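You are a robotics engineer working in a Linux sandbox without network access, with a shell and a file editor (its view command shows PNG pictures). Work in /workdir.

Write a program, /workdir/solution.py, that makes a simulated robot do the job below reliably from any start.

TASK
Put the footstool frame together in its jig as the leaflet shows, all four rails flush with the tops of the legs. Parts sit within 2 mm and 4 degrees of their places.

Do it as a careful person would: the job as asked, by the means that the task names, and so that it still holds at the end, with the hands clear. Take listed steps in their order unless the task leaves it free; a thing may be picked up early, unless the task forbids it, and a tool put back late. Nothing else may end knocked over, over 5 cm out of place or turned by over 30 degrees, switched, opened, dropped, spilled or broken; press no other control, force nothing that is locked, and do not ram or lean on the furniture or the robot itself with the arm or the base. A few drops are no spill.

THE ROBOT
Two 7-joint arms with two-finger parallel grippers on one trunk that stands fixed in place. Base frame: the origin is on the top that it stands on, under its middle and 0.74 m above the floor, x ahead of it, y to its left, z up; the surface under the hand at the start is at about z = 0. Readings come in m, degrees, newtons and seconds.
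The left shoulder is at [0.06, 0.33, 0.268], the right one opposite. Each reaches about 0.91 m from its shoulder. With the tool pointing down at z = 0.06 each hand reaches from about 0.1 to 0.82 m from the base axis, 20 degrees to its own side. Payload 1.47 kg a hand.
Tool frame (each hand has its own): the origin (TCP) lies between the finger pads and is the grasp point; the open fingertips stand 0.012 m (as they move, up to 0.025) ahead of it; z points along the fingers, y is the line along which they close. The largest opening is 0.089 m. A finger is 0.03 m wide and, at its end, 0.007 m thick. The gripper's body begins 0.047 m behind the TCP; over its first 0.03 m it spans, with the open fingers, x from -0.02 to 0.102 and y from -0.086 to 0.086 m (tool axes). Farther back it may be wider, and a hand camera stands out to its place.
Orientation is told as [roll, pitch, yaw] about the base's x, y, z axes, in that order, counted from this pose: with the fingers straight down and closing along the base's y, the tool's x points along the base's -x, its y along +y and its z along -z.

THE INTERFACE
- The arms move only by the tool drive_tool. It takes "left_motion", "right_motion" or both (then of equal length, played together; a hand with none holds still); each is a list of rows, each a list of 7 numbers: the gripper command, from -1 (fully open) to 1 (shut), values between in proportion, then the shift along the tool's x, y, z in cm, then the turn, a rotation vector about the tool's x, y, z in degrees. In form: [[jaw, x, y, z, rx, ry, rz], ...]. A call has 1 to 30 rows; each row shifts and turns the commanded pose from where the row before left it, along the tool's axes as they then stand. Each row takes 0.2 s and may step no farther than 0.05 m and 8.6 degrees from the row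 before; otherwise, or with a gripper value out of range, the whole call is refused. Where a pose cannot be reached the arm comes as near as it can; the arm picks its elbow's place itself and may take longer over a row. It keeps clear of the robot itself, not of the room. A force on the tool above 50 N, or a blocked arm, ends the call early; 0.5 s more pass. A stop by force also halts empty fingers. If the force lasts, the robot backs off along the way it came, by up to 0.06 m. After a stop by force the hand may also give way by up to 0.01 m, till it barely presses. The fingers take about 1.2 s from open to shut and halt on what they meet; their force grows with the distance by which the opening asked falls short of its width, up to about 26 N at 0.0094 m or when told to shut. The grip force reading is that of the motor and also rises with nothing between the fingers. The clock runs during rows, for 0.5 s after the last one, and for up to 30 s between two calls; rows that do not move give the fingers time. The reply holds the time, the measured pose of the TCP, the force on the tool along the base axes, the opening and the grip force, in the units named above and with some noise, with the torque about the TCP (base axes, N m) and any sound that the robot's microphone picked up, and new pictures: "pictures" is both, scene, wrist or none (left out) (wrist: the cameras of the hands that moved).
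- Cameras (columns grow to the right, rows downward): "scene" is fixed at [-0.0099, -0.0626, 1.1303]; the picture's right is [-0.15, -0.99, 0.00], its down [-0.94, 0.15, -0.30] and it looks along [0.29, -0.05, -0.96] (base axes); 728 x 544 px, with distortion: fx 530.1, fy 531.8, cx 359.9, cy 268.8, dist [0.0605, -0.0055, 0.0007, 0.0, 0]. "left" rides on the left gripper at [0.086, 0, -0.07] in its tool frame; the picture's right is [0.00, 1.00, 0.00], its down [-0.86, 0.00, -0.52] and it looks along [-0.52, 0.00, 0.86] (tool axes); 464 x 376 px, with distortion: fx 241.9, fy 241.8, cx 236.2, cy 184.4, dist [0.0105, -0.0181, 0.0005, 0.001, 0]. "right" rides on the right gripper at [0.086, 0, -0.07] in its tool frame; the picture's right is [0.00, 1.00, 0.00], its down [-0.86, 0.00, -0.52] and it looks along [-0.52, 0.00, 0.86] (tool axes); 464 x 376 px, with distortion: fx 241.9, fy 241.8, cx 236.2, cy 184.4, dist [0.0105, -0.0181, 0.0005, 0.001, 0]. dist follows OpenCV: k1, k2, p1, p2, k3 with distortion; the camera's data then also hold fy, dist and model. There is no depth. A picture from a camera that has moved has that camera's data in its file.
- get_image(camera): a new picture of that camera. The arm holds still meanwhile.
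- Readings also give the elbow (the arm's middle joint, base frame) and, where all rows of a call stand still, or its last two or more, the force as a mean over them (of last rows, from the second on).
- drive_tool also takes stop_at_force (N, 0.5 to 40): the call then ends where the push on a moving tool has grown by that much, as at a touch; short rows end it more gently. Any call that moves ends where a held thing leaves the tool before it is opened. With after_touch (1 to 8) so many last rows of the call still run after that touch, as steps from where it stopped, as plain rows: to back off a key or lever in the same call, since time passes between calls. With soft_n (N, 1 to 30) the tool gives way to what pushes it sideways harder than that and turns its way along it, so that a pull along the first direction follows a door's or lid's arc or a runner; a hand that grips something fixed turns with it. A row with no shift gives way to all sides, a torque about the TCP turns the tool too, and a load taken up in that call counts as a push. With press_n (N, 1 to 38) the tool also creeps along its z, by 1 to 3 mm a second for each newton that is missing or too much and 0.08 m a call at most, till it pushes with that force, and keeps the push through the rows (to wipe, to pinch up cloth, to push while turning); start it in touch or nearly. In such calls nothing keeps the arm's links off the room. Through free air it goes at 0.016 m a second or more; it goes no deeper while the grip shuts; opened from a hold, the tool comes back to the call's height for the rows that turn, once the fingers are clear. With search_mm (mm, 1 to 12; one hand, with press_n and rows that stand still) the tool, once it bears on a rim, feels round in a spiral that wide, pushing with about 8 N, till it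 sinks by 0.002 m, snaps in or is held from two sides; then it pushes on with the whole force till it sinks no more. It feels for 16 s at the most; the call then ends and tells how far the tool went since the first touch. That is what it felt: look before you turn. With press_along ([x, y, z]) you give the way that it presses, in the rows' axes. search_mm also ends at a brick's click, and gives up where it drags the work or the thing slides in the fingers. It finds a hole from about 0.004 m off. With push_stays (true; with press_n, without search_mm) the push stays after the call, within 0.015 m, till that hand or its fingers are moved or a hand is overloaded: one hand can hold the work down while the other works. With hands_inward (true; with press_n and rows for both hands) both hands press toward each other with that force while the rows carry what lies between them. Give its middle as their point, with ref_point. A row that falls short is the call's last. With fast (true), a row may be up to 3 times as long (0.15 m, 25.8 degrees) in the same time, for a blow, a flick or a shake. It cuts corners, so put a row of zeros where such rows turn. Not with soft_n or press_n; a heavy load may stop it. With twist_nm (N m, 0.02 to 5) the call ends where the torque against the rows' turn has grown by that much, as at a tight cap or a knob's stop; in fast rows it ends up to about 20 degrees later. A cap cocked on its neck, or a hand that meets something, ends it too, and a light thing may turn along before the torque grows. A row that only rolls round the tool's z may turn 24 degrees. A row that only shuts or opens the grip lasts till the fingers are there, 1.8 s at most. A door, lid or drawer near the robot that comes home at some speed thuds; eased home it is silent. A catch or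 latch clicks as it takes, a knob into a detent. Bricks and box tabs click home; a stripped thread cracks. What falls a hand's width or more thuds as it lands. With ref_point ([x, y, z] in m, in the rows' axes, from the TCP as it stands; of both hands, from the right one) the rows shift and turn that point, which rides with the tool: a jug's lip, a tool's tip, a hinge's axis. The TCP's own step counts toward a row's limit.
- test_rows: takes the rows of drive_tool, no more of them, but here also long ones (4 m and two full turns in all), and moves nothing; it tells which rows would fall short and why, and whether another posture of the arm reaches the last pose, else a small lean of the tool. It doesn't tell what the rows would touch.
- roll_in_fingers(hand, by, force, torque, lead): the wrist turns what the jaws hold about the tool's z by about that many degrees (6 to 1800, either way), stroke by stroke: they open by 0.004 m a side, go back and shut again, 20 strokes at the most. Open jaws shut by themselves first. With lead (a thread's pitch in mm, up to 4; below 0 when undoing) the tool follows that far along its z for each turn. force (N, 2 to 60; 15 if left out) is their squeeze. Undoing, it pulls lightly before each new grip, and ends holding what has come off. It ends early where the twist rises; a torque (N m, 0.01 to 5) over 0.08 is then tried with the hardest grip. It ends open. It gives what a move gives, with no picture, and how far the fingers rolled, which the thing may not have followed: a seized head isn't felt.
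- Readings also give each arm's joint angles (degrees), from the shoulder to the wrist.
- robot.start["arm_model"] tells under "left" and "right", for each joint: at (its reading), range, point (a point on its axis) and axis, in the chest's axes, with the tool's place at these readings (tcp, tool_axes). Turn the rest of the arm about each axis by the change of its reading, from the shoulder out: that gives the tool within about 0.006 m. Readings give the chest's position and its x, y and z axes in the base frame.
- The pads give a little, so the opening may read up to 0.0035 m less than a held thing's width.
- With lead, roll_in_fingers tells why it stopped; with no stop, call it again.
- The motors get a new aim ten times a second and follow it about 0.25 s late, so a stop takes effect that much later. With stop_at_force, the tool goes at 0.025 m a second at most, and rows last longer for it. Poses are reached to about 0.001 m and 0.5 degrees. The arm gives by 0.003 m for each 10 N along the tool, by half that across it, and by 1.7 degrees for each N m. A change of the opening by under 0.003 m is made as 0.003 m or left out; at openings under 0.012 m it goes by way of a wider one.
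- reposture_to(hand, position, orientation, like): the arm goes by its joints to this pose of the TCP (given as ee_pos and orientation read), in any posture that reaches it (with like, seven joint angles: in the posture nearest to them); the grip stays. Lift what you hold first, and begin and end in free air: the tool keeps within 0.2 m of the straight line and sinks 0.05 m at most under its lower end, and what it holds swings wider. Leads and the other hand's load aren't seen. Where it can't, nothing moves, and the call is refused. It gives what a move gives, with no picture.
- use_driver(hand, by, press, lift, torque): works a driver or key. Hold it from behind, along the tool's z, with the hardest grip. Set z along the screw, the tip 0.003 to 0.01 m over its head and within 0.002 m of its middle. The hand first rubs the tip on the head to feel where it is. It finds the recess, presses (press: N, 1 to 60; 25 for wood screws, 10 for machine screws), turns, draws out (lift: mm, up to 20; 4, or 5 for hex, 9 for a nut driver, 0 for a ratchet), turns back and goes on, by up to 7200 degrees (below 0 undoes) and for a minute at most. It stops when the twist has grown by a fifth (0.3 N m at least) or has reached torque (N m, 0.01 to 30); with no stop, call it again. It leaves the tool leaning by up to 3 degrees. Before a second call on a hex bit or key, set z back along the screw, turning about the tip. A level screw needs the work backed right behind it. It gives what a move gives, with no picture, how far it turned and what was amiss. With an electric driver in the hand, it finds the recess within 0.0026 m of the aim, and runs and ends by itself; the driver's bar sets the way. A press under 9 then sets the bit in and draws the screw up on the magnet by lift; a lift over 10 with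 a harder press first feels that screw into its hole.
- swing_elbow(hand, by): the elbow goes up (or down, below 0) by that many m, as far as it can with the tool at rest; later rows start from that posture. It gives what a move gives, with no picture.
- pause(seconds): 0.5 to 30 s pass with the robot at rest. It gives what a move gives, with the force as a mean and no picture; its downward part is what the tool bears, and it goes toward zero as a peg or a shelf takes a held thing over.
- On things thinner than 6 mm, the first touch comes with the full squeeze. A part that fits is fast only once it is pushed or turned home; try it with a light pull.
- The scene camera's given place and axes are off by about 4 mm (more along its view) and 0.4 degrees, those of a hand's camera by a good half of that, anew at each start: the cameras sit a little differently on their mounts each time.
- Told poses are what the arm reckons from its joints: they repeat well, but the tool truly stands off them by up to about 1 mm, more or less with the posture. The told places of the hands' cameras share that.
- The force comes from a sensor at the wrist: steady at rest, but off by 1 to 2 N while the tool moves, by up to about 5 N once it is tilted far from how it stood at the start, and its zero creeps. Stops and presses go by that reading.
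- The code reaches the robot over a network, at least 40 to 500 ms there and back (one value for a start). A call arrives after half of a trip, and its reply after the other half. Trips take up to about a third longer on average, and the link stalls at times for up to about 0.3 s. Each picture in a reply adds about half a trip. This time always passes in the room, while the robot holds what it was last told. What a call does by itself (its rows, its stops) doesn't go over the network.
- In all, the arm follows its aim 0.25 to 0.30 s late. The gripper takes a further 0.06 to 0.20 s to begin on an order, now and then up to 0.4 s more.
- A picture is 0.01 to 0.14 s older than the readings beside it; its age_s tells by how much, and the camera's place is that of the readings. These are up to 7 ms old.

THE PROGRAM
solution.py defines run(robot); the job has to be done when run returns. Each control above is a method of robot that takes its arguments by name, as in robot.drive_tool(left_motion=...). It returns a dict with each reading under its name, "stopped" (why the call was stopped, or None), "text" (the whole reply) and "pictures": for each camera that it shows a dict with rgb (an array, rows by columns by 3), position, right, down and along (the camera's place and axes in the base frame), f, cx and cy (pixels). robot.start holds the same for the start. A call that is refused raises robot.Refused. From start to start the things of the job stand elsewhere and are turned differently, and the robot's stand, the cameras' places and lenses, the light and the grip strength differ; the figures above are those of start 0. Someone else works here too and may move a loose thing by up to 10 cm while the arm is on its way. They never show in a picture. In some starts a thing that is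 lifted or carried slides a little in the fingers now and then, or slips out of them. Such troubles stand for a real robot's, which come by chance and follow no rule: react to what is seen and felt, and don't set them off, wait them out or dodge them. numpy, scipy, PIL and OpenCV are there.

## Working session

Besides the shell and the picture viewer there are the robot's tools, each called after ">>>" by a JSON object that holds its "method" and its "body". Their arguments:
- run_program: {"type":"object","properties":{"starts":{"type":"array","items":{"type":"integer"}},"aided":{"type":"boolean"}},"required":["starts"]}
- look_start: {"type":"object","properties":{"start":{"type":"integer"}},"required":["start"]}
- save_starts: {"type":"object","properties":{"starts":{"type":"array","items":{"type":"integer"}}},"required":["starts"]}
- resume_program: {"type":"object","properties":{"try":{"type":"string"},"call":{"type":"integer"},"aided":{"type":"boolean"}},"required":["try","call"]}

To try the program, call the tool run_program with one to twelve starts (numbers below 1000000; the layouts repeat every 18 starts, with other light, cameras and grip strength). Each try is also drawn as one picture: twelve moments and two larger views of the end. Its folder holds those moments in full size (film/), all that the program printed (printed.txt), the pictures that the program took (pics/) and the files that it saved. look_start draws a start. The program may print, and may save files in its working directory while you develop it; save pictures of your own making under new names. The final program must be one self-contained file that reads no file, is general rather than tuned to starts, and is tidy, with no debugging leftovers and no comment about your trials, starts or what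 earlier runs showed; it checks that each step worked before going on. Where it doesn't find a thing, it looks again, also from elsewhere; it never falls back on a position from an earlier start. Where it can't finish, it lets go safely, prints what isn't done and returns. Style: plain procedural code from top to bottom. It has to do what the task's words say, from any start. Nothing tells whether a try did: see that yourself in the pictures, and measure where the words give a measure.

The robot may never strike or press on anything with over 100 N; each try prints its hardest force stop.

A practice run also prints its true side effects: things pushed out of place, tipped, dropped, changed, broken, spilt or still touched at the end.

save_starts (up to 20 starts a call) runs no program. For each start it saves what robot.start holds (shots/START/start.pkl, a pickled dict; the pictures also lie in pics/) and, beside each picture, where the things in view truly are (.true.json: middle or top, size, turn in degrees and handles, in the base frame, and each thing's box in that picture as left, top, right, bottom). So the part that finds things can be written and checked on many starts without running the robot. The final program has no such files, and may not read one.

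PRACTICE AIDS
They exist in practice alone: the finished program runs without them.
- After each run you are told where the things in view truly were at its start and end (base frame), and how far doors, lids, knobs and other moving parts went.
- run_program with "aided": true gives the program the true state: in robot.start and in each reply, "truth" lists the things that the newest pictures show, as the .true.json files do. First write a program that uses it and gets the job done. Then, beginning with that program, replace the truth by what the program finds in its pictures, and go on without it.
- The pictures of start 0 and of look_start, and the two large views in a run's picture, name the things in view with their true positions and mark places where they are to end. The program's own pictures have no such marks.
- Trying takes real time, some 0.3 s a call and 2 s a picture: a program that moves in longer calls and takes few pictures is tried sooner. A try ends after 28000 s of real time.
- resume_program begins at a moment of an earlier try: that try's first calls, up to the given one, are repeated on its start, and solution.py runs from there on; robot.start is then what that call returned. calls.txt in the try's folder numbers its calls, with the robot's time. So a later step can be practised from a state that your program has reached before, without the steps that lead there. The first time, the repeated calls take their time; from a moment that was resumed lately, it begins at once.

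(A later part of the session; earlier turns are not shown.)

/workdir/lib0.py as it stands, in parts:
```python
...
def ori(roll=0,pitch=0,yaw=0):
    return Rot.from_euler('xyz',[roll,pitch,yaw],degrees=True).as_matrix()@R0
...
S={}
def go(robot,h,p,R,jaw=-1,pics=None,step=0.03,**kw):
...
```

```bash
cd /workdir; ls runs/002_start0 runs/002_start0/pics; cut -c1-400 runs/002_start0/printed.txt; cat runs/002_start0/calls.txt | cut -c1-200; cat > mont.py <<'EOF'
import sys,cv2,numpy as np
def mont(files,out,cols=3,s=1.0):
    ims=[]
    for f in files:
        im=cv2.imread(f)
        im=cv2.resize(im,None,fx=s,fy=s,interpolation=cv2.INTER_CUBIC)
        cv2.putText(im,'/'.join(f.split('/')[-3::2]),(5,15),0,0.5,(0,255,255),1); ims.append(im)
    H=max(i.shape[0] for i in ims);W=max(i.shape[1] for i in ims)
    rows=-(-len(ims)//cols)
    M=np.zeros((rows*H,cols*W,3),np.uint8)
    for k,im in enumerate(ims): M[k//cols*H:k//cols*H+im.shape[0],k%cols*W:k%cols*W+im.shape[1]]=im
    cv2.imwrite(out,M)
if __name__=='__main__':
    mont(sys.argv[4:],sys.argv[1],int(sys.argv[2]),float(sys.argv[3]))
EOF
python3 mont.py tmp/a.png 3 1.4 $(ls runs/002_start0/pics/*left.png | head -7 | tail -6)
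```

```text
runs/002_start0:
calls.txt
film
film.png
pics
printed.txt
solution.py

runs/002_start0/pics:
000_left.json
000_left.png
000_right.json
000_right.png
000_scene.json
000_scene.png
002_left.json
002_left.png
003_left.json
003_left.png
004_left.json
004_left.png
006_left.json
006_left.png
007_left.json
007_left.png
008_left.json
008_left.png
009_left.json
009_left.png
011_left.json
011_left.png
012_left.json
012_left.png
013_left.json
013_left.png
015_left.json
015_left.png
016_left.json
016_left.png
017_right.json
017_right.png
019_right.json
019_right.png
020_right.json
020_right.png
021_right.json
021_right.png
025_scene.json
025_scene.png
right to [ 0.35 -0.4   0.3 ] at [0.3497, -0.4005, 0.2999] [-0.1, 0.0, 0.1] [59.1, -61.2, -43.9, 133.4, -37.9, 97.4, -151.6] None t 1.8
left to [0.45 0.12 0.2 ] at [0.4502, 0.1196, 0.2004] [0.0, -24.9, -0.1] [36.0, -15.2, -4.1, 145.0, -27.3, 31.5, -127.3] None t 3.2
left to [0.43 0.12 0.12] at [0.4296, 0.1194, 0.1194] [0.0, -25.0, -0.2] [30.7, -7.0, -0.7, 151.5, -42.9, 18.1, -111.1] None t 4.5
left to [ 0.45 -0.01  0.2 ] at [0.451, -0.0096, 0.2001] [-0.1, -24.9, 0.3] [38.9, 0.8, 7.1, 127.0, -29.6, 38.2, -112.4] None t 6.4
left to [ 0.43 -0.01  0.12] at [0.4303, -0.01, 0.1193] [-0.1, -25.0, 0.3] [39.5, 7.4, 6.7, 132.9, -42.2, 28.3, -98.1] None t 7.7
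left to [ 0.45 -0.14  0.2 ] at [0.4488, -0.141, 0.2003] [0.0, -25.3, -0.3] [45.2, 19.6, 12.7, 102.1, -34.0, 49.3, -103.2] None t 9.8
left to [ 0.43 -0.14  0.12] at [0.4295, -0.1391, 0.12] [0.2, -25.2, -0.2] [47.1, 24.3, 11.0, 108.4, -41.1, 40.8, -93.4] None t 11.2
t: 11.2
left_ee_pos: [0.4295, -0.1391, 0.12]
left_orientation: [0.2, -25.2, -0.2]
left_wrist_force: [0.2, -0.1, -0.1]
left_wrist_torque: [0.02, 0.03, 0.01]
left_gripper_width: 0.0888
left_grip_force: 0.1
left_joint angles: [47.1, 24.3, 11.0, 108.4, -41.1, 40.8, -93.4]
left_elbow: [0.167, 0.201, 0.5141]
right_ee_pos: [0.35, -0.4002, 0.2999]
right_orientation: [-0.1, 0.0, 0.1]
right_wrist_force: [0.3, 0.0, 0.0]
right_wrist_torque: [0.0, 0.05, 0.0]
right_gripper_width: 0.0888
right_grip_force: 0.0
right_joint angles: [59.2, -61.1, -43.9, 133.4, -37.8, 97.4, -151.5]
right_elbow: [-0.0311, -0.5533, 0.443]
left joints allow a turn about the tool's z of: [90.0, -320.0]
chest position: [-0.0001, 0.0001, 0.268]
chest axes: [[1.0, 0.0, 0.0], [0.0, 1.0, 0.0], [0.0, 0.0, 1.0]]
left to [ 0.35 -0.01  0.25] at [0.3509, -0.0107, 0.2507] [-0.5, 31.1, -0.2] [20.0, 14.7, 21.5, 96.7, 15.1, 93.1, -140.5] None t 13.7
left to [ 0.4  -0.01  0.2 ] at [0.4, -0.0091, 0.1994] [0.4, 0.5, 0.2] [23.7, 4.4, 21.7, 116.7, -1.8, 59.8, -133.6] None t 15.3
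left to [0.38  0.075 0.08 ] at [0.3806, 0.0755, 0.0802] [-0.1, -0.4, 0.1] [19.8, 3.2, 18.6, 141.0, -2.0, 35.6, -139.9] None t 17.1
left to [0.32  0.193 0.25 ] at [0.3203, 0.1926, 0.2498] [0.1, -0.2, -0.2] [21.8, -36.5, 5.0, 145.5, 3.0, 70.8, -155.3] None t 19.4
left to [0.32  0.193 0.18 ] at [0.3202, 0.1937, 0.1796] [0.3, 0.3, 25.3] [15.6, -32.8, 11.4, 154.3, 7.3, 58.6, -133.3] None t 20.9
left to [0.32  0.193 0.18 ] at [0.3199, 0.1921, 0.1811] [0.0, -0.1, -20.6] [26.1, -32.7, 1.7, 154.6, 1.1, 58.0, -173.6] None t 23.0
right to [ 0.395 -0.315  0.15 ] at [0.3943, -0.3145, 0.1499] [-0.1, 0.1, 0.1] [73.4, -49.5, -65.1, 147.0, -47.9, 68.4, -138.9] None t 25.0
right to [ 0.287 -0.263  0.12 ] at [0.2878, -0.2628, 0.1199] [0.3, -0.3, -0.4] [63.7, -59.8, -51.4, 167.2, -46.8, 67.8, -126.7] None t 26.7
right to [ 0.287 -0.263  0.12 ] at [0.2866, -0.262, 0.1207] [0.1, 0.2, 75.3] [99.2, -115.5, -62.9, 161.3, -72.4, 122.8, -175.8] None t 29.8
right to [ 0.36  -0.545  0.12 ] at [0.2874, -0.2633, 0.1215] [0.1, 0.3, 75.2] [99.2, -115.3, -62.7, 161.1, -72.3, 122.9, -175.8] None t 30.7
{'stopped': None, 'text': 'every row is in reach', 'every row is in reach': '', 'truth': [{'name': 'slotted leg', 'centre': [0.321, 0.193, 0.075], 'size': [0.04, 0.04, 0.15], 'yaw': 25.0, 'tilt': 0, 'foot_top_z': [0.0, 0.15]}, {'name': 'slotted leg', 'centre': [0.153, 0.176, 0.075], 'size': [0.04, 0.04, 0.15], 'yaw': -66.0, 'tilt': 0, 'foot_top_z': [0.0, 0.15]}, {'name': 'slotted leg', 'centre': [
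{'stopped': None, 'text': 'right hand would fall short: row 1 (row 1: joint 1 at its end (1 is at the shoulder); short by 0.402 m and 0.0 degrees; no clear posture reaches the last pose from here)', 'right hand would fall short': 'row 1 (row 1: joint 1 at its end (1 is at the shoulder); short by 0.402 m and 0.0 degrees; no clear posture reaches the last pose from here)', 'truth': [{'name': 'slotte
{'stopped': None, 'text': 'taken', 'taken': '', 'truth': [{'name': 'slotted leg', 'centre': [0.321, 0.193, 0.075], 'size': [0.04, 0.04, 0.15], 'yaw': 25.0, 'tilt': 0, 'foot_top_z': [0.0, 0.15]}, {'name': 'slotted leg', 'centre': [0.153, 0.176, 0.075], 'size': [0.04, 0.04, 0.15], 'yaw': -66.0, 'tilt': 0, 'foot_top_z': [0.0, 0.15]}, {'name': 'slotted leg', 'centre': [0.362, 0.371, 0.075], 'size': [0
1 1.8 s drive_tool
2 3.2 s drive_tool
3 4.5 s drive_tool
4 6.4 s drive_tool
5 7.7 s drive_tool
6 9.8 s drive_tool
7 11.2 s drive_tool
8 13.7 s drive_tool
9 15.3 s drive_tool
10 17.1 s drive_tool
11 19.4 s drive_tool
12 20.9 s drive_tool
13 23.0 s drive_tool
14 25.0 s drive_tool
15 26.7 s drive_tool
16 29.8 s drive_tool
17 30.7 s drive_tool
18 30.9 s test_rows
19 31.0 s test_rows
20 31.1 s get_image
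```

View /workdir/tmp/a.png

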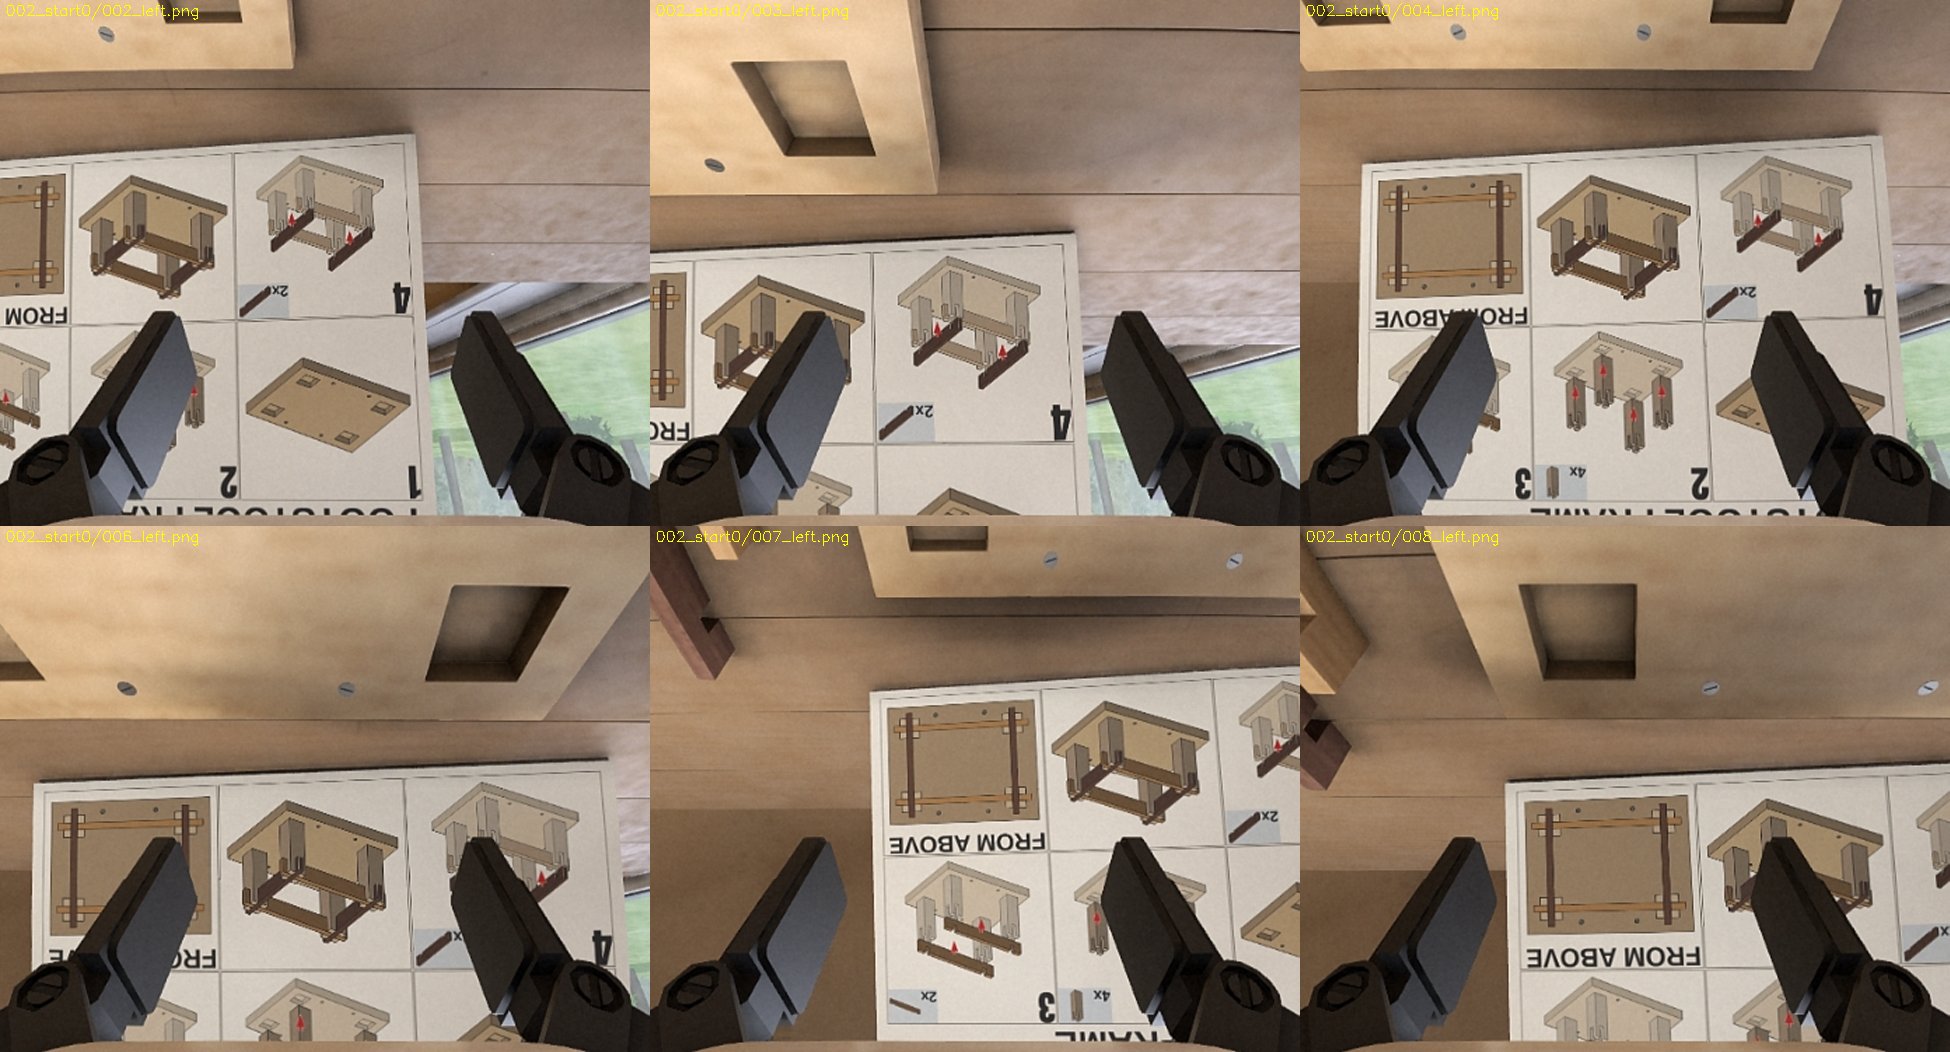

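```bash
cd /workdir; python3 mont.py tmp/a.png 3 1.4 $(ls runs/002_start0/pics/0{09,11,12,13,15,16}_left.png runs/002_start0/pics/0{17,19,20}_right.png)
```

```text
(no output)
```

View /workdir/tmp/a.png

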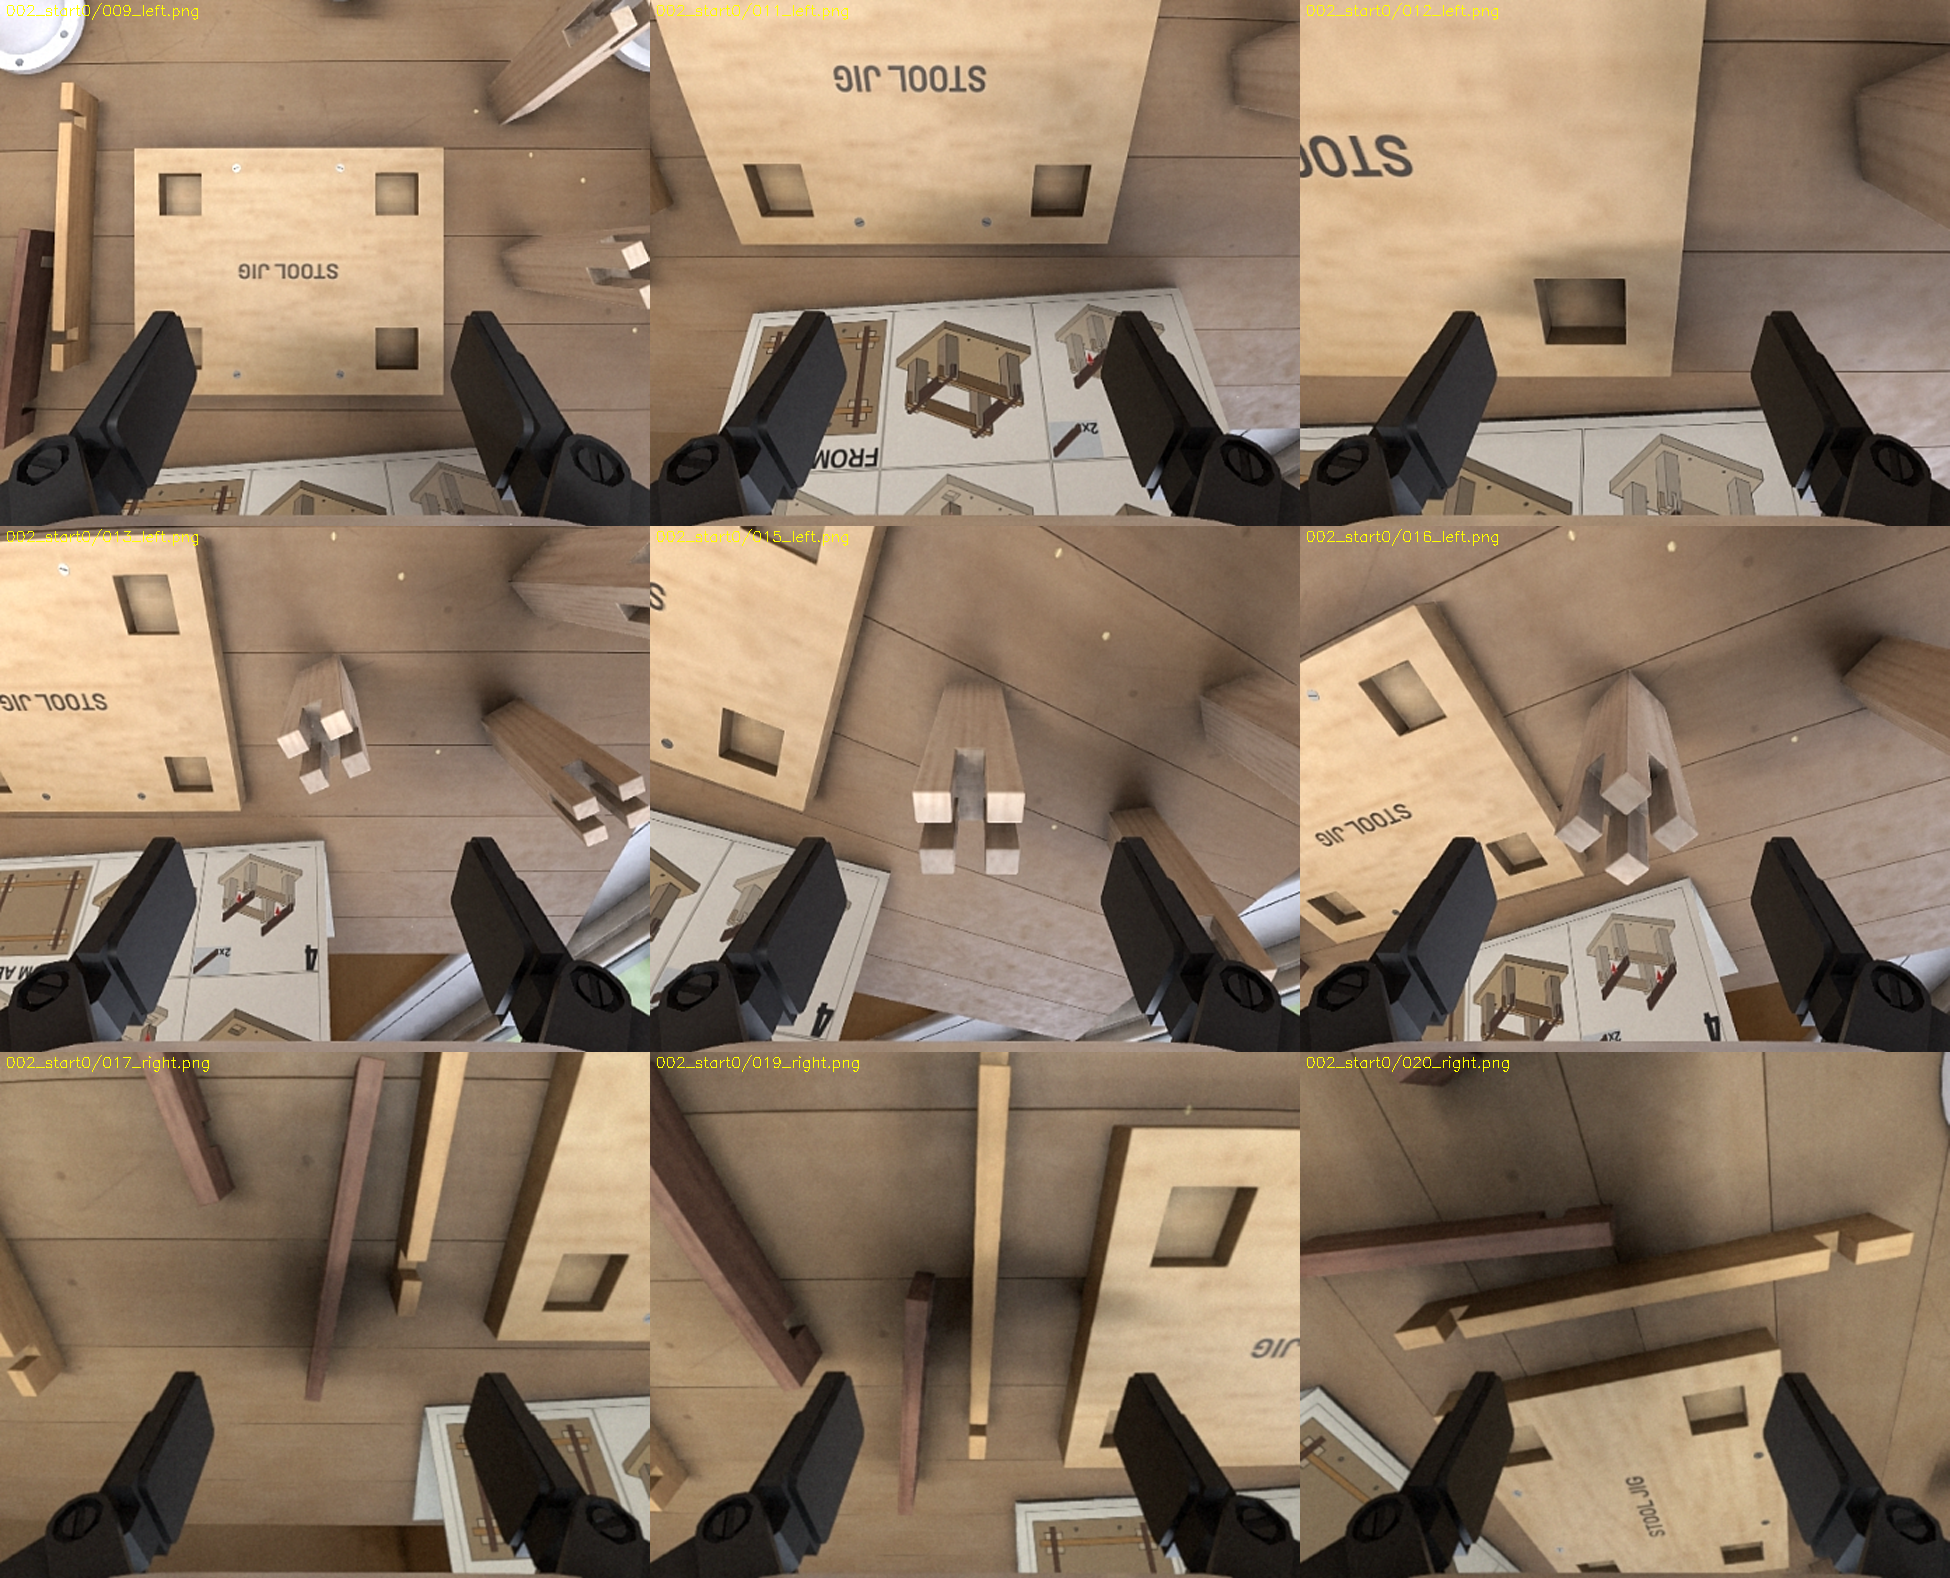

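View /workdir/runs/002_start0/film.png

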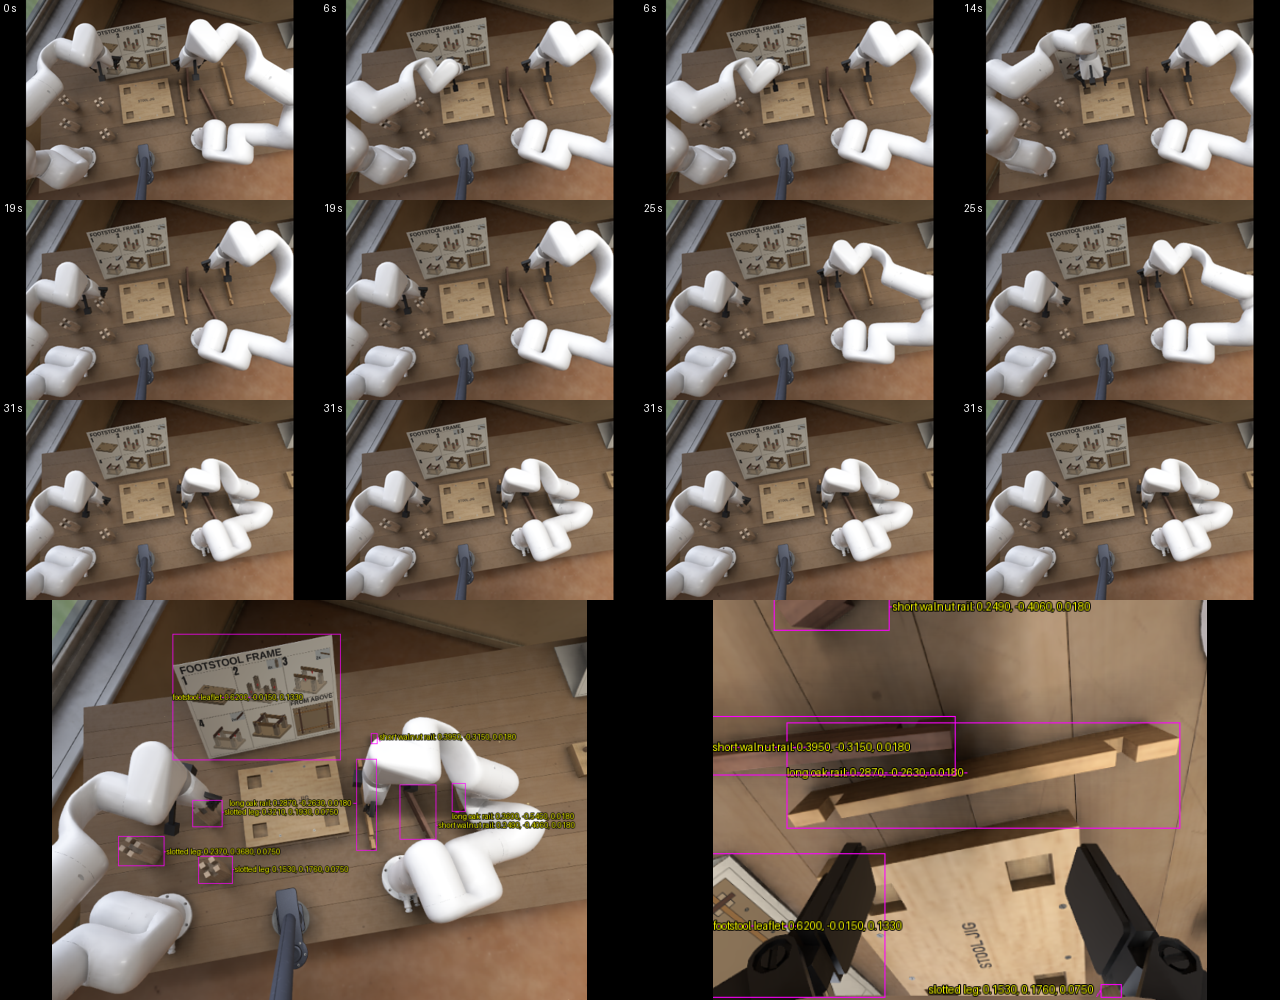

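>>> {"method": "save_starts", "body": {"starts": [18,35,53,1001,20017]}}

```text
shots/18: start.pkl, pics/000_scene.true.json, pics/000_right.true.json, pics/000_left.true.json
shots/35: start.pkl, pics/000_scene.true.json, pics/000_right.true.json, pics/000_left.true.json
shots/53: start.pkl, pics/000_scene.true.json, pics/000_right.true.json, pics/000_left.true.json
shots/1001: start.pkl, pics/000_scene.true.json, pics/000_right.true.json, pics/000_left.true.json
shots/20017: start.pkl, pics/000_scene.true.json, pics/000_right.true.json, pics/000_left.true.json
```

```bash
cd /workdir; python3 -c "
import json,pickle
for i in [0,18,17,35,53,1001,20017]:
    s=pickle.load(open(f'shots/{i}/start.pkl','rb'))
    print('---',i,i%18,'L',s['left_ee_pos'],s['left_joint angles'],'R',s['right_ee_pos'],s['right_joint angles'],s['pictures']['left']['dist'],s['pictures']['right']['cx'],s['pictures']['scene']['position'])
    seen={}
    for c in ['scene','left','right']:
        for t in json.load(open(f'shots/{i}/pics/000_{c}.true.json'))['things']:
            seen[(t['name'],tuple(t['centre']))]=t
    print('   ',[(t['name'][:7],t['centre'],t['yaw'],t['tilt']) for k,t in sorted(seen.items())])
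for i in range(18):
    s=pickle.load(open(f'shots/{i}/start.pkl','rb'))
    print(i,s['left_joint angles'],s['right_joint angles'], [a[2] for a in s['arm_model']['left']['axis'][:1]],[a[2] for a in s['arm_model']['right']['axis'][:1]])
"; tail -c 1500 runs/002_start0/printed.txt | head -c 10; cat runs/002_start0/pics/01[12]_left.json
```

```text
--- 0 0 L [0.4478, 0.1179, 0.2718] [40.8, -6.9, -11.5, 117.1, -1.4, 69.6, -150.1] R [0.3748, -0.2707, 0.3064] [71.4, -46.9, -41.7, 130.8, -29.2, 88.2, -138.9] [ 0.0105 -0.0181  0.0005  0.001   0.    ] 236.2 [-0.0099 -0.0626  1.1303]
    [('footsto', [0.62, -0.015, 0.133], -86.0, 0), ('long oa', [0.287, -0.263, 0.018], -2.0, 0), ('long oa', [0.36, -0.545, 0.018], 179.0, 0), ('short w', [0.249, -0.406, 0.018], -167.0, 0), ('short w', [0.395, -0.315, 0.018], 171.0, 0), ('slotted', [0.153, 0.176, 0.075], -66.0, 0), ('slotted', [0.237, 0.368, 0.075], -40.0, 0), ('slotted', [0.321, 0.193, 0.075], 25.0, 0), ('slotted', [0.362, 0.371, 0.075], 124.0, 0)]
--- 18 0 L [0.3856, 0.0691, 0.3144] [40.0, -12.1, -1.1, 115.5, -0.3, 76.5, -141.0] R [0.3936, -0.243, 0.2813] [74.7, -41.2, -45.6, 131.4, -28.4, 81.3, -138.1] [ 0.0105 -0.0181  0.0005  0.001   0.    ] 236.2 [-0.028  -0.1107  1.1244]
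    [('footsto', [0.62, -0.015, 0.133], -86.0, 0), ('long oa', [0.287, -0.263, 0.018], -2.0, 0), ('long oa', [0.36, -0.545, 0.018], 179.0, 0), ('short w', [0.249, -0.406, 0.018], -167.0, 0), ('short w', [0.395, -0.315, 0.018], 171.0, 0), ('slotted', [0.153, 0.176, 0.075], -66.0, 0), ('slotted', [0.237, 0.368, 0.075], -40.0, 0), ('slotted', [0.321, 0.193, 0.075], 25.0, 0), ('slotted', [0.362, 0.371, 0.075], 124.0, 0)]
--- 17 17 L [0.4053, 0.2237, 0.3109] [70.0, -32.6, -40.8, 124.8, -20.8, 81.5, -142.8] R [0.3785, -0.0999, 0.3081] [48.0, -17.1, -10.5, 120.9, -3.2, 76.0, -141.3] [ 0.0105 -0.0181  0.0005  0.001   0.    ] 236.2 [-0.0502  0.193   1.1295]
    [('footsto', [0.602, -0.04, 0.133], -91.0, 0), ('long oa', [0.103, -0.105, 0.018], -84.0, 0), ('long oa', [0.275, -0.297, 0.018], -15.0, 0), ('short w', [0.16, -0.425, 0.006], -5.0, 90), ('short w', [0.425, -0.442, 0.018], 51.0, 0), ('slotted', [0.21, 0.329, 0.075], 169.0, 0), ('slotted', [0.266, 0.173, 0.075], 143.0, 0), ('slotted', [0.303, 0.297, 0.075], -154.0, 0), ('slotted', [0.455, 0.235, 0.075], -52.0, 0)]
--- 35 17 L [0.4141, 0.207, 0.2613] [72.0, -28.9, -44.7, 130.2, -20.9, 72.4, -142.2] R [0.3768, -0.1079, 0.3406] [53.6, -18.6, -15.5, 116.6, -4.9, 81.4, -140.4] [ 0.0105 -0.0181  0.0005  0.001   0.    ] 236.2 [-0.2056  0.0616  1.4828]
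    [('footsto', [0.602, -0.04, 0.133], -91.0, 0), ('long oa', [0.103, -0.105, 0.018], -84.0, 0), ('long oa', [0.275, -0.297, 0.018], -15.0, 0), ('short w', [0.16, -0.425, 0.006], -5.0, 90), ('short w', [0.425, -0.442, 0.018], 51.0, 0), ('slotted', [0.21, 0.329, 0.075], 169.0, 0), ('slotted', [0.266, 0.173, 0.075], 143.0, 0), ('slotted', [0.303, 0.297, 0.075], -154.0, 0), ('slotted', [0.455, 0.235, 0.075], -52.0, 0)]
--- 53 17 L [0.3535, 0.1695, 0.327] [51.8, -29.9, -17.6, 127.0, -8.8, 81.8, -142.3] R [0.3861, -0.0674, 0.3488] [38.5, -11.6, 0.4, 109.5, 0.0, 82.1, -141.3] [ 0.0105 -0.0181  0.0005  0.001   0.    ] 236.2 [ 0.0013 -0.1314  1.1802]
    [('footsto', [0.602, -0.04, 0.133], -91.0, 0), ('long oa', [0.103, -0.105, 0.018], -84.0, 0), ('long oa', [0.275, -0.297, 0.018], -15.0, 0), ('short w', [0.16, -0.425, 0.006], -5.0, 90), ('short w', [0.425, -0.442, 0.018], 51.0, 0), ('slotted', [0.21, 0.329, 0.075], 169.0, 0), ('slotted', [0.266, 0.173, 0.075], 143.0, 0), ('slotted', [0.303, 0.297, 0.075], -154.0, 0), ('slotted', [0.455, 0.235, 0.075], -52.0, 0)]
--- 1001 11 L [0.5515, 0.0256, 0.2888] [11.2, 22.2, 26.6, 80.4, -10.0, 79.7, -142.0] R [0.4053, -0.3627, 0.2749] [-91.0, -64.7, 54.1, 129.0, 47.7, 98.2, 128.3] [ 0.0105 -0.0181  0.0005  0.001   0.    ] 236.2 [-0.3671 -1.1214  0.9712]
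    [('footsto', [0.599, -0.173, 0.133], -93.0, 0), ('long oa', [0.312, -0.361, 0.018], 0.0, 0), ('long oa', [0.316, -0.427, 0.018], 0.0, 0), ('short w', [0.173, -0.603, 0.018], 114.0, 0), ('short w', [0.351, -0.458, 0.018], -2.0, 0), ('slotted', [0.296, 0.054, 0.075], -69.0, 0), ('slotted', [0.34, 0.191, 0.075], -4.0, 0), ('slotted', [0.462, 0.115, 0.075], 168.0, 0)]
--- 20017 1 L [0.4113, 0.2118, 0.2571] [46.6, -22.4, -24.5, 132.2, -9.8, 68.7, -152.7] R [0.4361, -0.1545, 0.2766] [83.2, -20.4, -51.0, 121.2, -16.5, 72.7, -141.0] [ 0.0105 -0.0181  0.0005  0.001   0.    ] 236.2 [-0.2681 -1.1242  0.8274]
    [('footsto', [0.585, 0.058, 0.133], -86.0, 0), ('long oa', [0.291, -0.182, 0.018], -3.0, 0), ('long oa', [0.47, -0.278, 0.018], 171.0, 0), ('short w', [0.203, -0.464, 0.018], 28.0, 0), ('short w', [0.288, -0.344, 0.018], 3.0, 0), ('slotted', [0.171, 0.297, 0.075], 35.0, 0), ('slotted', [0.237, 0.264, 0.075], 79.0, 0), ('slotted', [0.344, 0.223, 0.075], 42.0, 0), ('slotted', [0.346, 0.295, 0.075], -44.0, 0)]
0 [40.8, -6.9, -11.5, 117.1, -1.4, 69.6, -150.1] [71.4, -46.9, -41.7, 130.8, -29.2, 88.2, -138.9] [-1.0] [1.0]
1 [48.7, -21.2, -23.8, 121.1, -8.6, 78.6, -151.9] [84.0, -26.9, -50.0, 119.3, -20.7, 79.5, -138.8] [-1.0] [1.0]
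2 [45.3, 4.4, 4.1, 98.7, -0.3, 76.9, -130.7] [-67.7, -22.8, 36.8, 124.2, 13.9, 74.7, 143.2] [-1.0] [1.0]
3 [26.5, 5.2, 11.3, 93.7, -1.1, 81.1, -142.0] [-62.1, -13.4, 43.4, 114.9, 9.4, 75.2, 158.1] [-1.0] [1.0]
4 [30.5, 9.2, 10.5, 92.1, -1.7, 78.8, -138.9] [-62.1, -26.5, 37.7, 126.2, 16.3, 75.8, 148.5] [-1.0] [1.0]
5 [27.8, 6.3, 10.8, 90.1, -1.2, 83.7, -141.4] [-54.1, -35.4, 42.2, 135.3, 23.9, 73.9, 155.3] [-1.0] [1.0]
6 [61.6, -29.3, -24.4, 125.5, -11.8, 81.7, -138.3] [61.7, -33.9, -24.3, 124.2, -13.3, 87.4, -138.3] [-1.0] [1.0]
7 [83.5, -34.8, -51.2, 126.7, -27.0, 78.1, -136.0] [45.6, -15.8, -7.8, 115.1, -2.2, 80.6, -141.6] [-1.0] [1.0]
8 [61.6, -29.8, -24.7, 127.5, -12.2, 80.2, -138.1] [61.5, -33.5, -24.5, 126.0, -13.2, 85.2, -138.2] [-1.0] [1.0]
9 [43.9, -14.7, -5.8, 117.4, -1.5, 77.3, -141.4] [-59.9, -27.6, 41.2, 121.0, 18.0, 81.0, 154.9] [-1.0] [1.0]
10 [-42.2, -35.1, 25.4, 133.9, 14.6, 78.9, 156.2] [37.7, -6.6, 4.1, 114.4, 0.5, 72.2, -138.5] [-1.0] [1.0]
11 [6.7, 21.6, 27.3, 85.8, -10.1, 75.0, -144.9] [-72.2, -19.3, 48.7, 126.4, 15.6, 67.4, 148.6] [-1.0] [1.0]
12 [-86.8, -15.3, -1.8, 115.4, -0.5, 79.8, 91.6] [43.0, 2.6, 5.0, 104.3, -0.2, 73.1, -132.0] [-1.0] [1.0]
13 [79.2, -51.4, -44.1, 128.2, -33.0, 93.1, -134.0] [28.9, 1.7, 5.4, 110.3, -0.1, 68.0, -145.6] [-1.0] [1.0]
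14 [51.6, -9.4, -22.7, 119.0, -3.8, 69.6, -149.5] [75.9, -39.9, -42.9, 123.1, -25.9, 88.6, -138.9] [-1.0] [1.0]
15 [63.1, -34.3, -51.9, 126.8, -27.0, 77.6, -157.0] [42.8, -13.1, -4.1, 113.4, -1.0, 79.7, -141.0] [-1.0] [1.0]
16 [37.5, -21.9, -16.5, 130.1, -6.4, 71.0, -155.8] [47.5, -19.8, -11.1, 121.0, -3.8, 78.5, -142.2] [-1.0] [1.0]
17 [70.0, -32.6, -40.8, 124.8, -20.8, 81.5, -142.8] [48.0, -17.1, -10.5, 120.9, -3.2, 76.0, -141.3] [-1.0] [1.0]
 'footstoo{"position": [0.316, -0.0099, 0.2702], "right": [-0.0027, 1.0, 0.0076], "down": [0.8605, -0.0015, 0.5095], "along": [0.5095, 0.0079, -0.8605], "f": 241.9, "cx": 236.2, "cy": 184.4, "fy": 241.8, "dist": [0.0105, -0.0181, 0.0005, 0.001, 0], "model": "radial", "age_s": 0.025}{"position": [0.2953, 0.0758, 0.1494], "right": [-0.0005, 1.0, -0.0014], "down": [0.852, 0.0013, 0.5237], "along": [0.5237, -0.001, -0.852], "f": 241.9, "cx": 236.2, "cy": 184.4, "fy": 241.8, "dist": [0.0105, -0.0181, 0.0005, 0.001, 0], "model": "radial", "age_s": 0.032}
```

```bash
cd /workdir; cat > kin0.py <<'EOF'
import numpy as np,pickle
from scipy.spatial.transform import Rotation as Rot
np.set_printoptions(precision=4,suppress=True,linewidth=160)
def zero(m):
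    T=np.eye(4);P=[];A=[]
    for q,p,a in zip(m['at'],m['point'],m['axis']):
        p=np.array(p);a=np.array(a);a=a/np.linalg.norm(a)
        P.append(T[:3,:3]@p+T[:3,3]);A.append(T[:3,:3]@a)
        R=Rot.from_rotvec(-np.radians(q)*a).as_matrix()
        E=np.eye(4);E[:3,:3]=R;E[:3,3]=p-R@p
        T=T@E
    return np.array(P),np.array(A),T[:3,:3]@m['tcp']+T[:3,3],T[:3,:3]@np.array(m['tool_axes']).T
for i in (0,10):
    s=pickle.load(open(f'shots/{i}/start.pkl','rb'))
    for h in ('left','right'):
        P,A,t,R=zero(s['arm_model'][h]);print(h);print(np.hstack([P,A]));print(t);print(R)
EOF
python3 kin0.py
```

```text
left
[[ 0.06    0.33    0.      0.      0.     -1.    ]
 [ 0.06    0.33    0.      0.0001  1.      0.    ]
 [ 0.06    0.33    0.293   0.      0.     -1.    ]
 [ 0.1125  0.33    0.2931  0.0001  1.     -0.    ]
 [ 0.035   0.33    0.6356  0.0001 -0.     -1.    ]
 [ 0.035   0.33    0.6356  0.      1.     -0.    ]
 [-0.041   0.33    0.7325  0.0001 -0.     -1.    ]]
[-0.041   0.3301  0.8823]
[[-1.      0.     -0.0001]
 [-0.     -1.      0.    ]
 [-0.0001  0.      1.    ]]
right
[[ 0.06   -0.33    0.      0.      0.      1.    ]
 [ 0.06   -0.33    0.      0.      1.      0.    ]
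 [ 0.06   -0.33    0.293  -0.0001  0.      1.    ]
 [ 0.1125 -0.33    0.293   0.      1.     -0.    ]
 [ 0.0349 -0.33    0.6356 -0.0001  0.      1.    ]
 [ 0.0349 -0.33    0.6356  0.      1.     -0.0001]
 [-0.0412 -0.33    0.7326 -0.      0.0001  1.    ]]
[-0.0412 -0.3299  0.8824]
[[-1.     -0.     -0.    ]
 [ 0.     -1.      0.0001]
 [-0.      0.0001  1.    ]]
left
[[ 0.06    0.33    0.      0.      0.     -1.    ]
 [ 0.06    0.33    0.      0.      1.      0.    ]
 [ 0.06    0.33    0.2931  0.0001 -0.0001 -1.    ]
 [ 0.1124  0.33    0.293   0.0001  1.     -0.    ]
 [ 0.0349  0.3299  0.6355 -0.0001  0.     -1.    ]
 [ 0.0349  0.3299  0.6355  0.0001  1.      0.0001]
 [-0.0411  0.33    0.7325 -0.0001  0.0001 -1.    ]]
[-0.0412  0.3299  0.8823]
[[-1.     -0.0002  0.0001]
 [ 0.0002 -1.     -0.0001]
 [ 0.0001 -0.0001  1.    ]]
right
[[ 0.06   -0.33    0.      0.      0.      1.    ]
 [ 0.06   -0.33    0.      0.      1.      0.    ]
 [ 0.06   -0.33    0.2931 -0.0001 -0.      1.    ]
 [ 0.1125 -0.33    0.293   0.0001  1.     -0.    ]
 [ 0.035  -0.33    0.6356 -0.     -0.      1.    ]
 [ 0.035  -0.33    0.6356 -0.      1.      0.    ]
 [-0.0411 -0.33    0.7325  0.      0.      1.    ]]
[-0.0412 -0.33    0.8823]
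[[-1. -0.  0.]
 [ 0. -1.  0.]
 [ 0.  0.  1.]]
```

```bash
cd /workdir; cat > kin.py <<'EOF'
class Arm:
    def __init__(s,m,chest):
        T=np.eye(4);P=[];A=[]
        for q,p,a in zip(m['at'],m['point'],m['axis']):
            p=np.array(p);a=np.array(a);a=a/np.linalg.norm(a)
            P.append(T[:3,:3]@p+T[:3,3]+chest);A.append(T[:3,:3]@a)
            R=Rot.from_rotvec(-np.radians(q)*a).as_matrix()
            E=np.eye(4);E[:3,:3]=R;E[:3,3]=p-R@p
            T=T@E
        s.P=np.array(P);s.A=np.round(np.array(A));s.t=T[:3,:3]@m['tcp']+T[:3,3]+chest;s.R=np.round(T[:3,:3]@np.array(m['tool_axes']).T)
        s.lim=np.radians(m['range'])
    def fk(s,q):
        R=np.eye(3);t=np.zeros(3);P=[];A=[]
        for i in range(7):
            P.append(R@s.P[i]+t);A.append(R@s.A[i])
            E=Rot.from_rotvec(q[i]*s.A[i]).as_matrix()
            t=t+R@(s.P[i]-E@s.P[i]);R=R@E
        p=R@s.t+t;P=np.array(P);A=np.array(A)
        return p,R@s.R,np.vstack([np.cross(A,p-P).T,A.T])
    def ik(s,p,R,q,w=np.ones(7)):
        q=np.array(q,float)
        for it in range(100):
            a,B,J=s.fk(q)
            e=np.r_[p-a,Rot.from_matrix(R@B.T).as_rotvec()]
            if np.abs(e).max()<1e-5: return q
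            Jw=J*w
            d=w*(Jw.T@np.linalg.solve(Jw@Jw.T+1e-4*np.eye(6),e))
            q=np.clip(q+d/max(1,np.abs(d).max()/0.3),s.lim[:,0],s.lim[:,1])
        return None
    def nat(s,p,R):
        sg=s.A[0][2];az=np.arctan2(p[1]-s.P[0][1],p[0]-s.P[0][0])
        best=None
        for j7 in (-2,0,2):
            q=s.ik(np.array(p,float),R,[sg*az,-0.2,0,2.1,0,1.2,j7],np.array([1,1,0.1,1,1,1,1]))
            if q is not None and (best is None or abs(q[2])+abs(q[4])<abs(best[2])+abs(best[4])-1e-3): best=q
        return best
def rep(robot,h,p,e):
    R=ori(*e);q=S[h].nat(p,R)
    if q is None: print('no ik',h,p,e);return False
    t=S['r']['t']
    try:
        r=robot.reposture_to(hand=h,position=[float(x) for x in p],orientation=[float(x) for x in e],like=[float(x) for x in np.degrees(q)])
    except robot.Refused as x:
        print('refused',h,p,e,np.degrees(q).round(0),x);return False
    S['r']=r
    print('rep',h,np.round(p,3),e,np.degrees(q).round(1),'->',r[h+'_ee_pos'],r[h+'_orientation'],r[h+'_joint angles'],r['stopped'],'dt',round(r['t']-t,1))
    return True
def init(robot):
    S['r']=robot.start
    for h in ('left','right'): S[h]=Arm(robot.start['arm_model'][h],np.array(robot.start['chest position']))
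    S['log']=[]
def snap(robot,h,tag):
    r=robot.get_image(camera=h)
    S['log'].append((tag,h,r['pictures'][h],{k:v for k,v in S['r'].items() if k not in('pictures','truth','arm_model')}))
EOF
cat lib0.py kin.py > solution.py; cat >> solution.py <<'EOF'
def run(robot):
    init(robot)
    rep(robot,'right',[0.35,-0.45,0.3],[0,0,-90])
    print(S['r']['text'])
    c=np.array([0.34,-0.012,0.025])
    for yaw in (0,90,180,-130):
        for pitch,d in ((0,0.3),(31,0.27)):
            R=Rot.from_euler('z',yaw,degrees=True).as_matrix()@ori(0,pitch,0)
            cam=c-d*(R@np.array([-0.40,0,0.91]))
            p=cam-R@np.array([0.086,0,-0.07])
            if rep(robot,'left',p,[0,pitch,yaw]): snap(robot,'left','jig')
    rep(robot,'left',[0.34,-0.012,0.2],[0,0,90])
    for dx,dy in ((0.08,0.11),(0.08,-0.11),(-0.08,-0.11)):
        go(robot,'left',c+[dx,dy+0.04,0.08],ori(0,0,90));snap(robot,'left','pocket')
    go(robot,'left',c+[0,0,0.15],ori(0,0,90))
    print('servo test')
    def show(tag):
        r=S['r'];print(tag,r['t'],r['left_ee_pos'],r['left_orientation'],r['left_joint angles'],r['left_wrist_force'])
    for i in range(2):
        S['r']=robot.pause(seconds=0.5);show('pause')
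    for i in range(3):
        S['r']=robot.drive_tool(left_motion=[[-1,0,0,0,0,0,0]]);show('zero')
    for row in ([0.02,0,0,0,0,0],)*4+([-0.02,0,0,0,0,0],)*4+([0,0.05,0,0,0,0],)*3+([0,-0.05,0,0,0,0],)*3+([0,0,0,0.2,0,0],)*3+([0,0,0,-0.2,0,0],)*3+([0,0,0,0,0,0.2],)*3+([0,0,0,0,0,-0.2],)*3+([0,0,0.5,0,0,0],)*4+([0,0,-0.5,0,0,0],)*4:
        S['r']=robot.drive_tool(left_motion=[[-1]+row]);show(str(row))
    go(robot,'left',c+[0,0,0.25],ori(0,0,90))
    rep(robot,'left',[0.36,0.05,0.3],[0,0,90])
    for jaw in (-1,0,0.6,1):
        S['r']=robot.drive_tool(left_motion=[[jaw,0,0,0,0,0,0]]);print(jaw,S['r']['left_gripper_width'],S['r']['left_grip_force'],S['r']['t'])
        snap(robot,'left','own')
        if jaw==-1: rep(robot,'right',[0.36,-0.17,0.33],[0,-45,90]) or rep(robot,'right',[0.36,-0.17,0.33],[0,-45,80]) or rep(robot,'right',[0.36,-0.17,0.33],[0,-45,110])
        snap(robot,'right','other')
    pickle.dump(S['log'],open('log.pkl','wb'))
EOF
```

```text
(no output)
```

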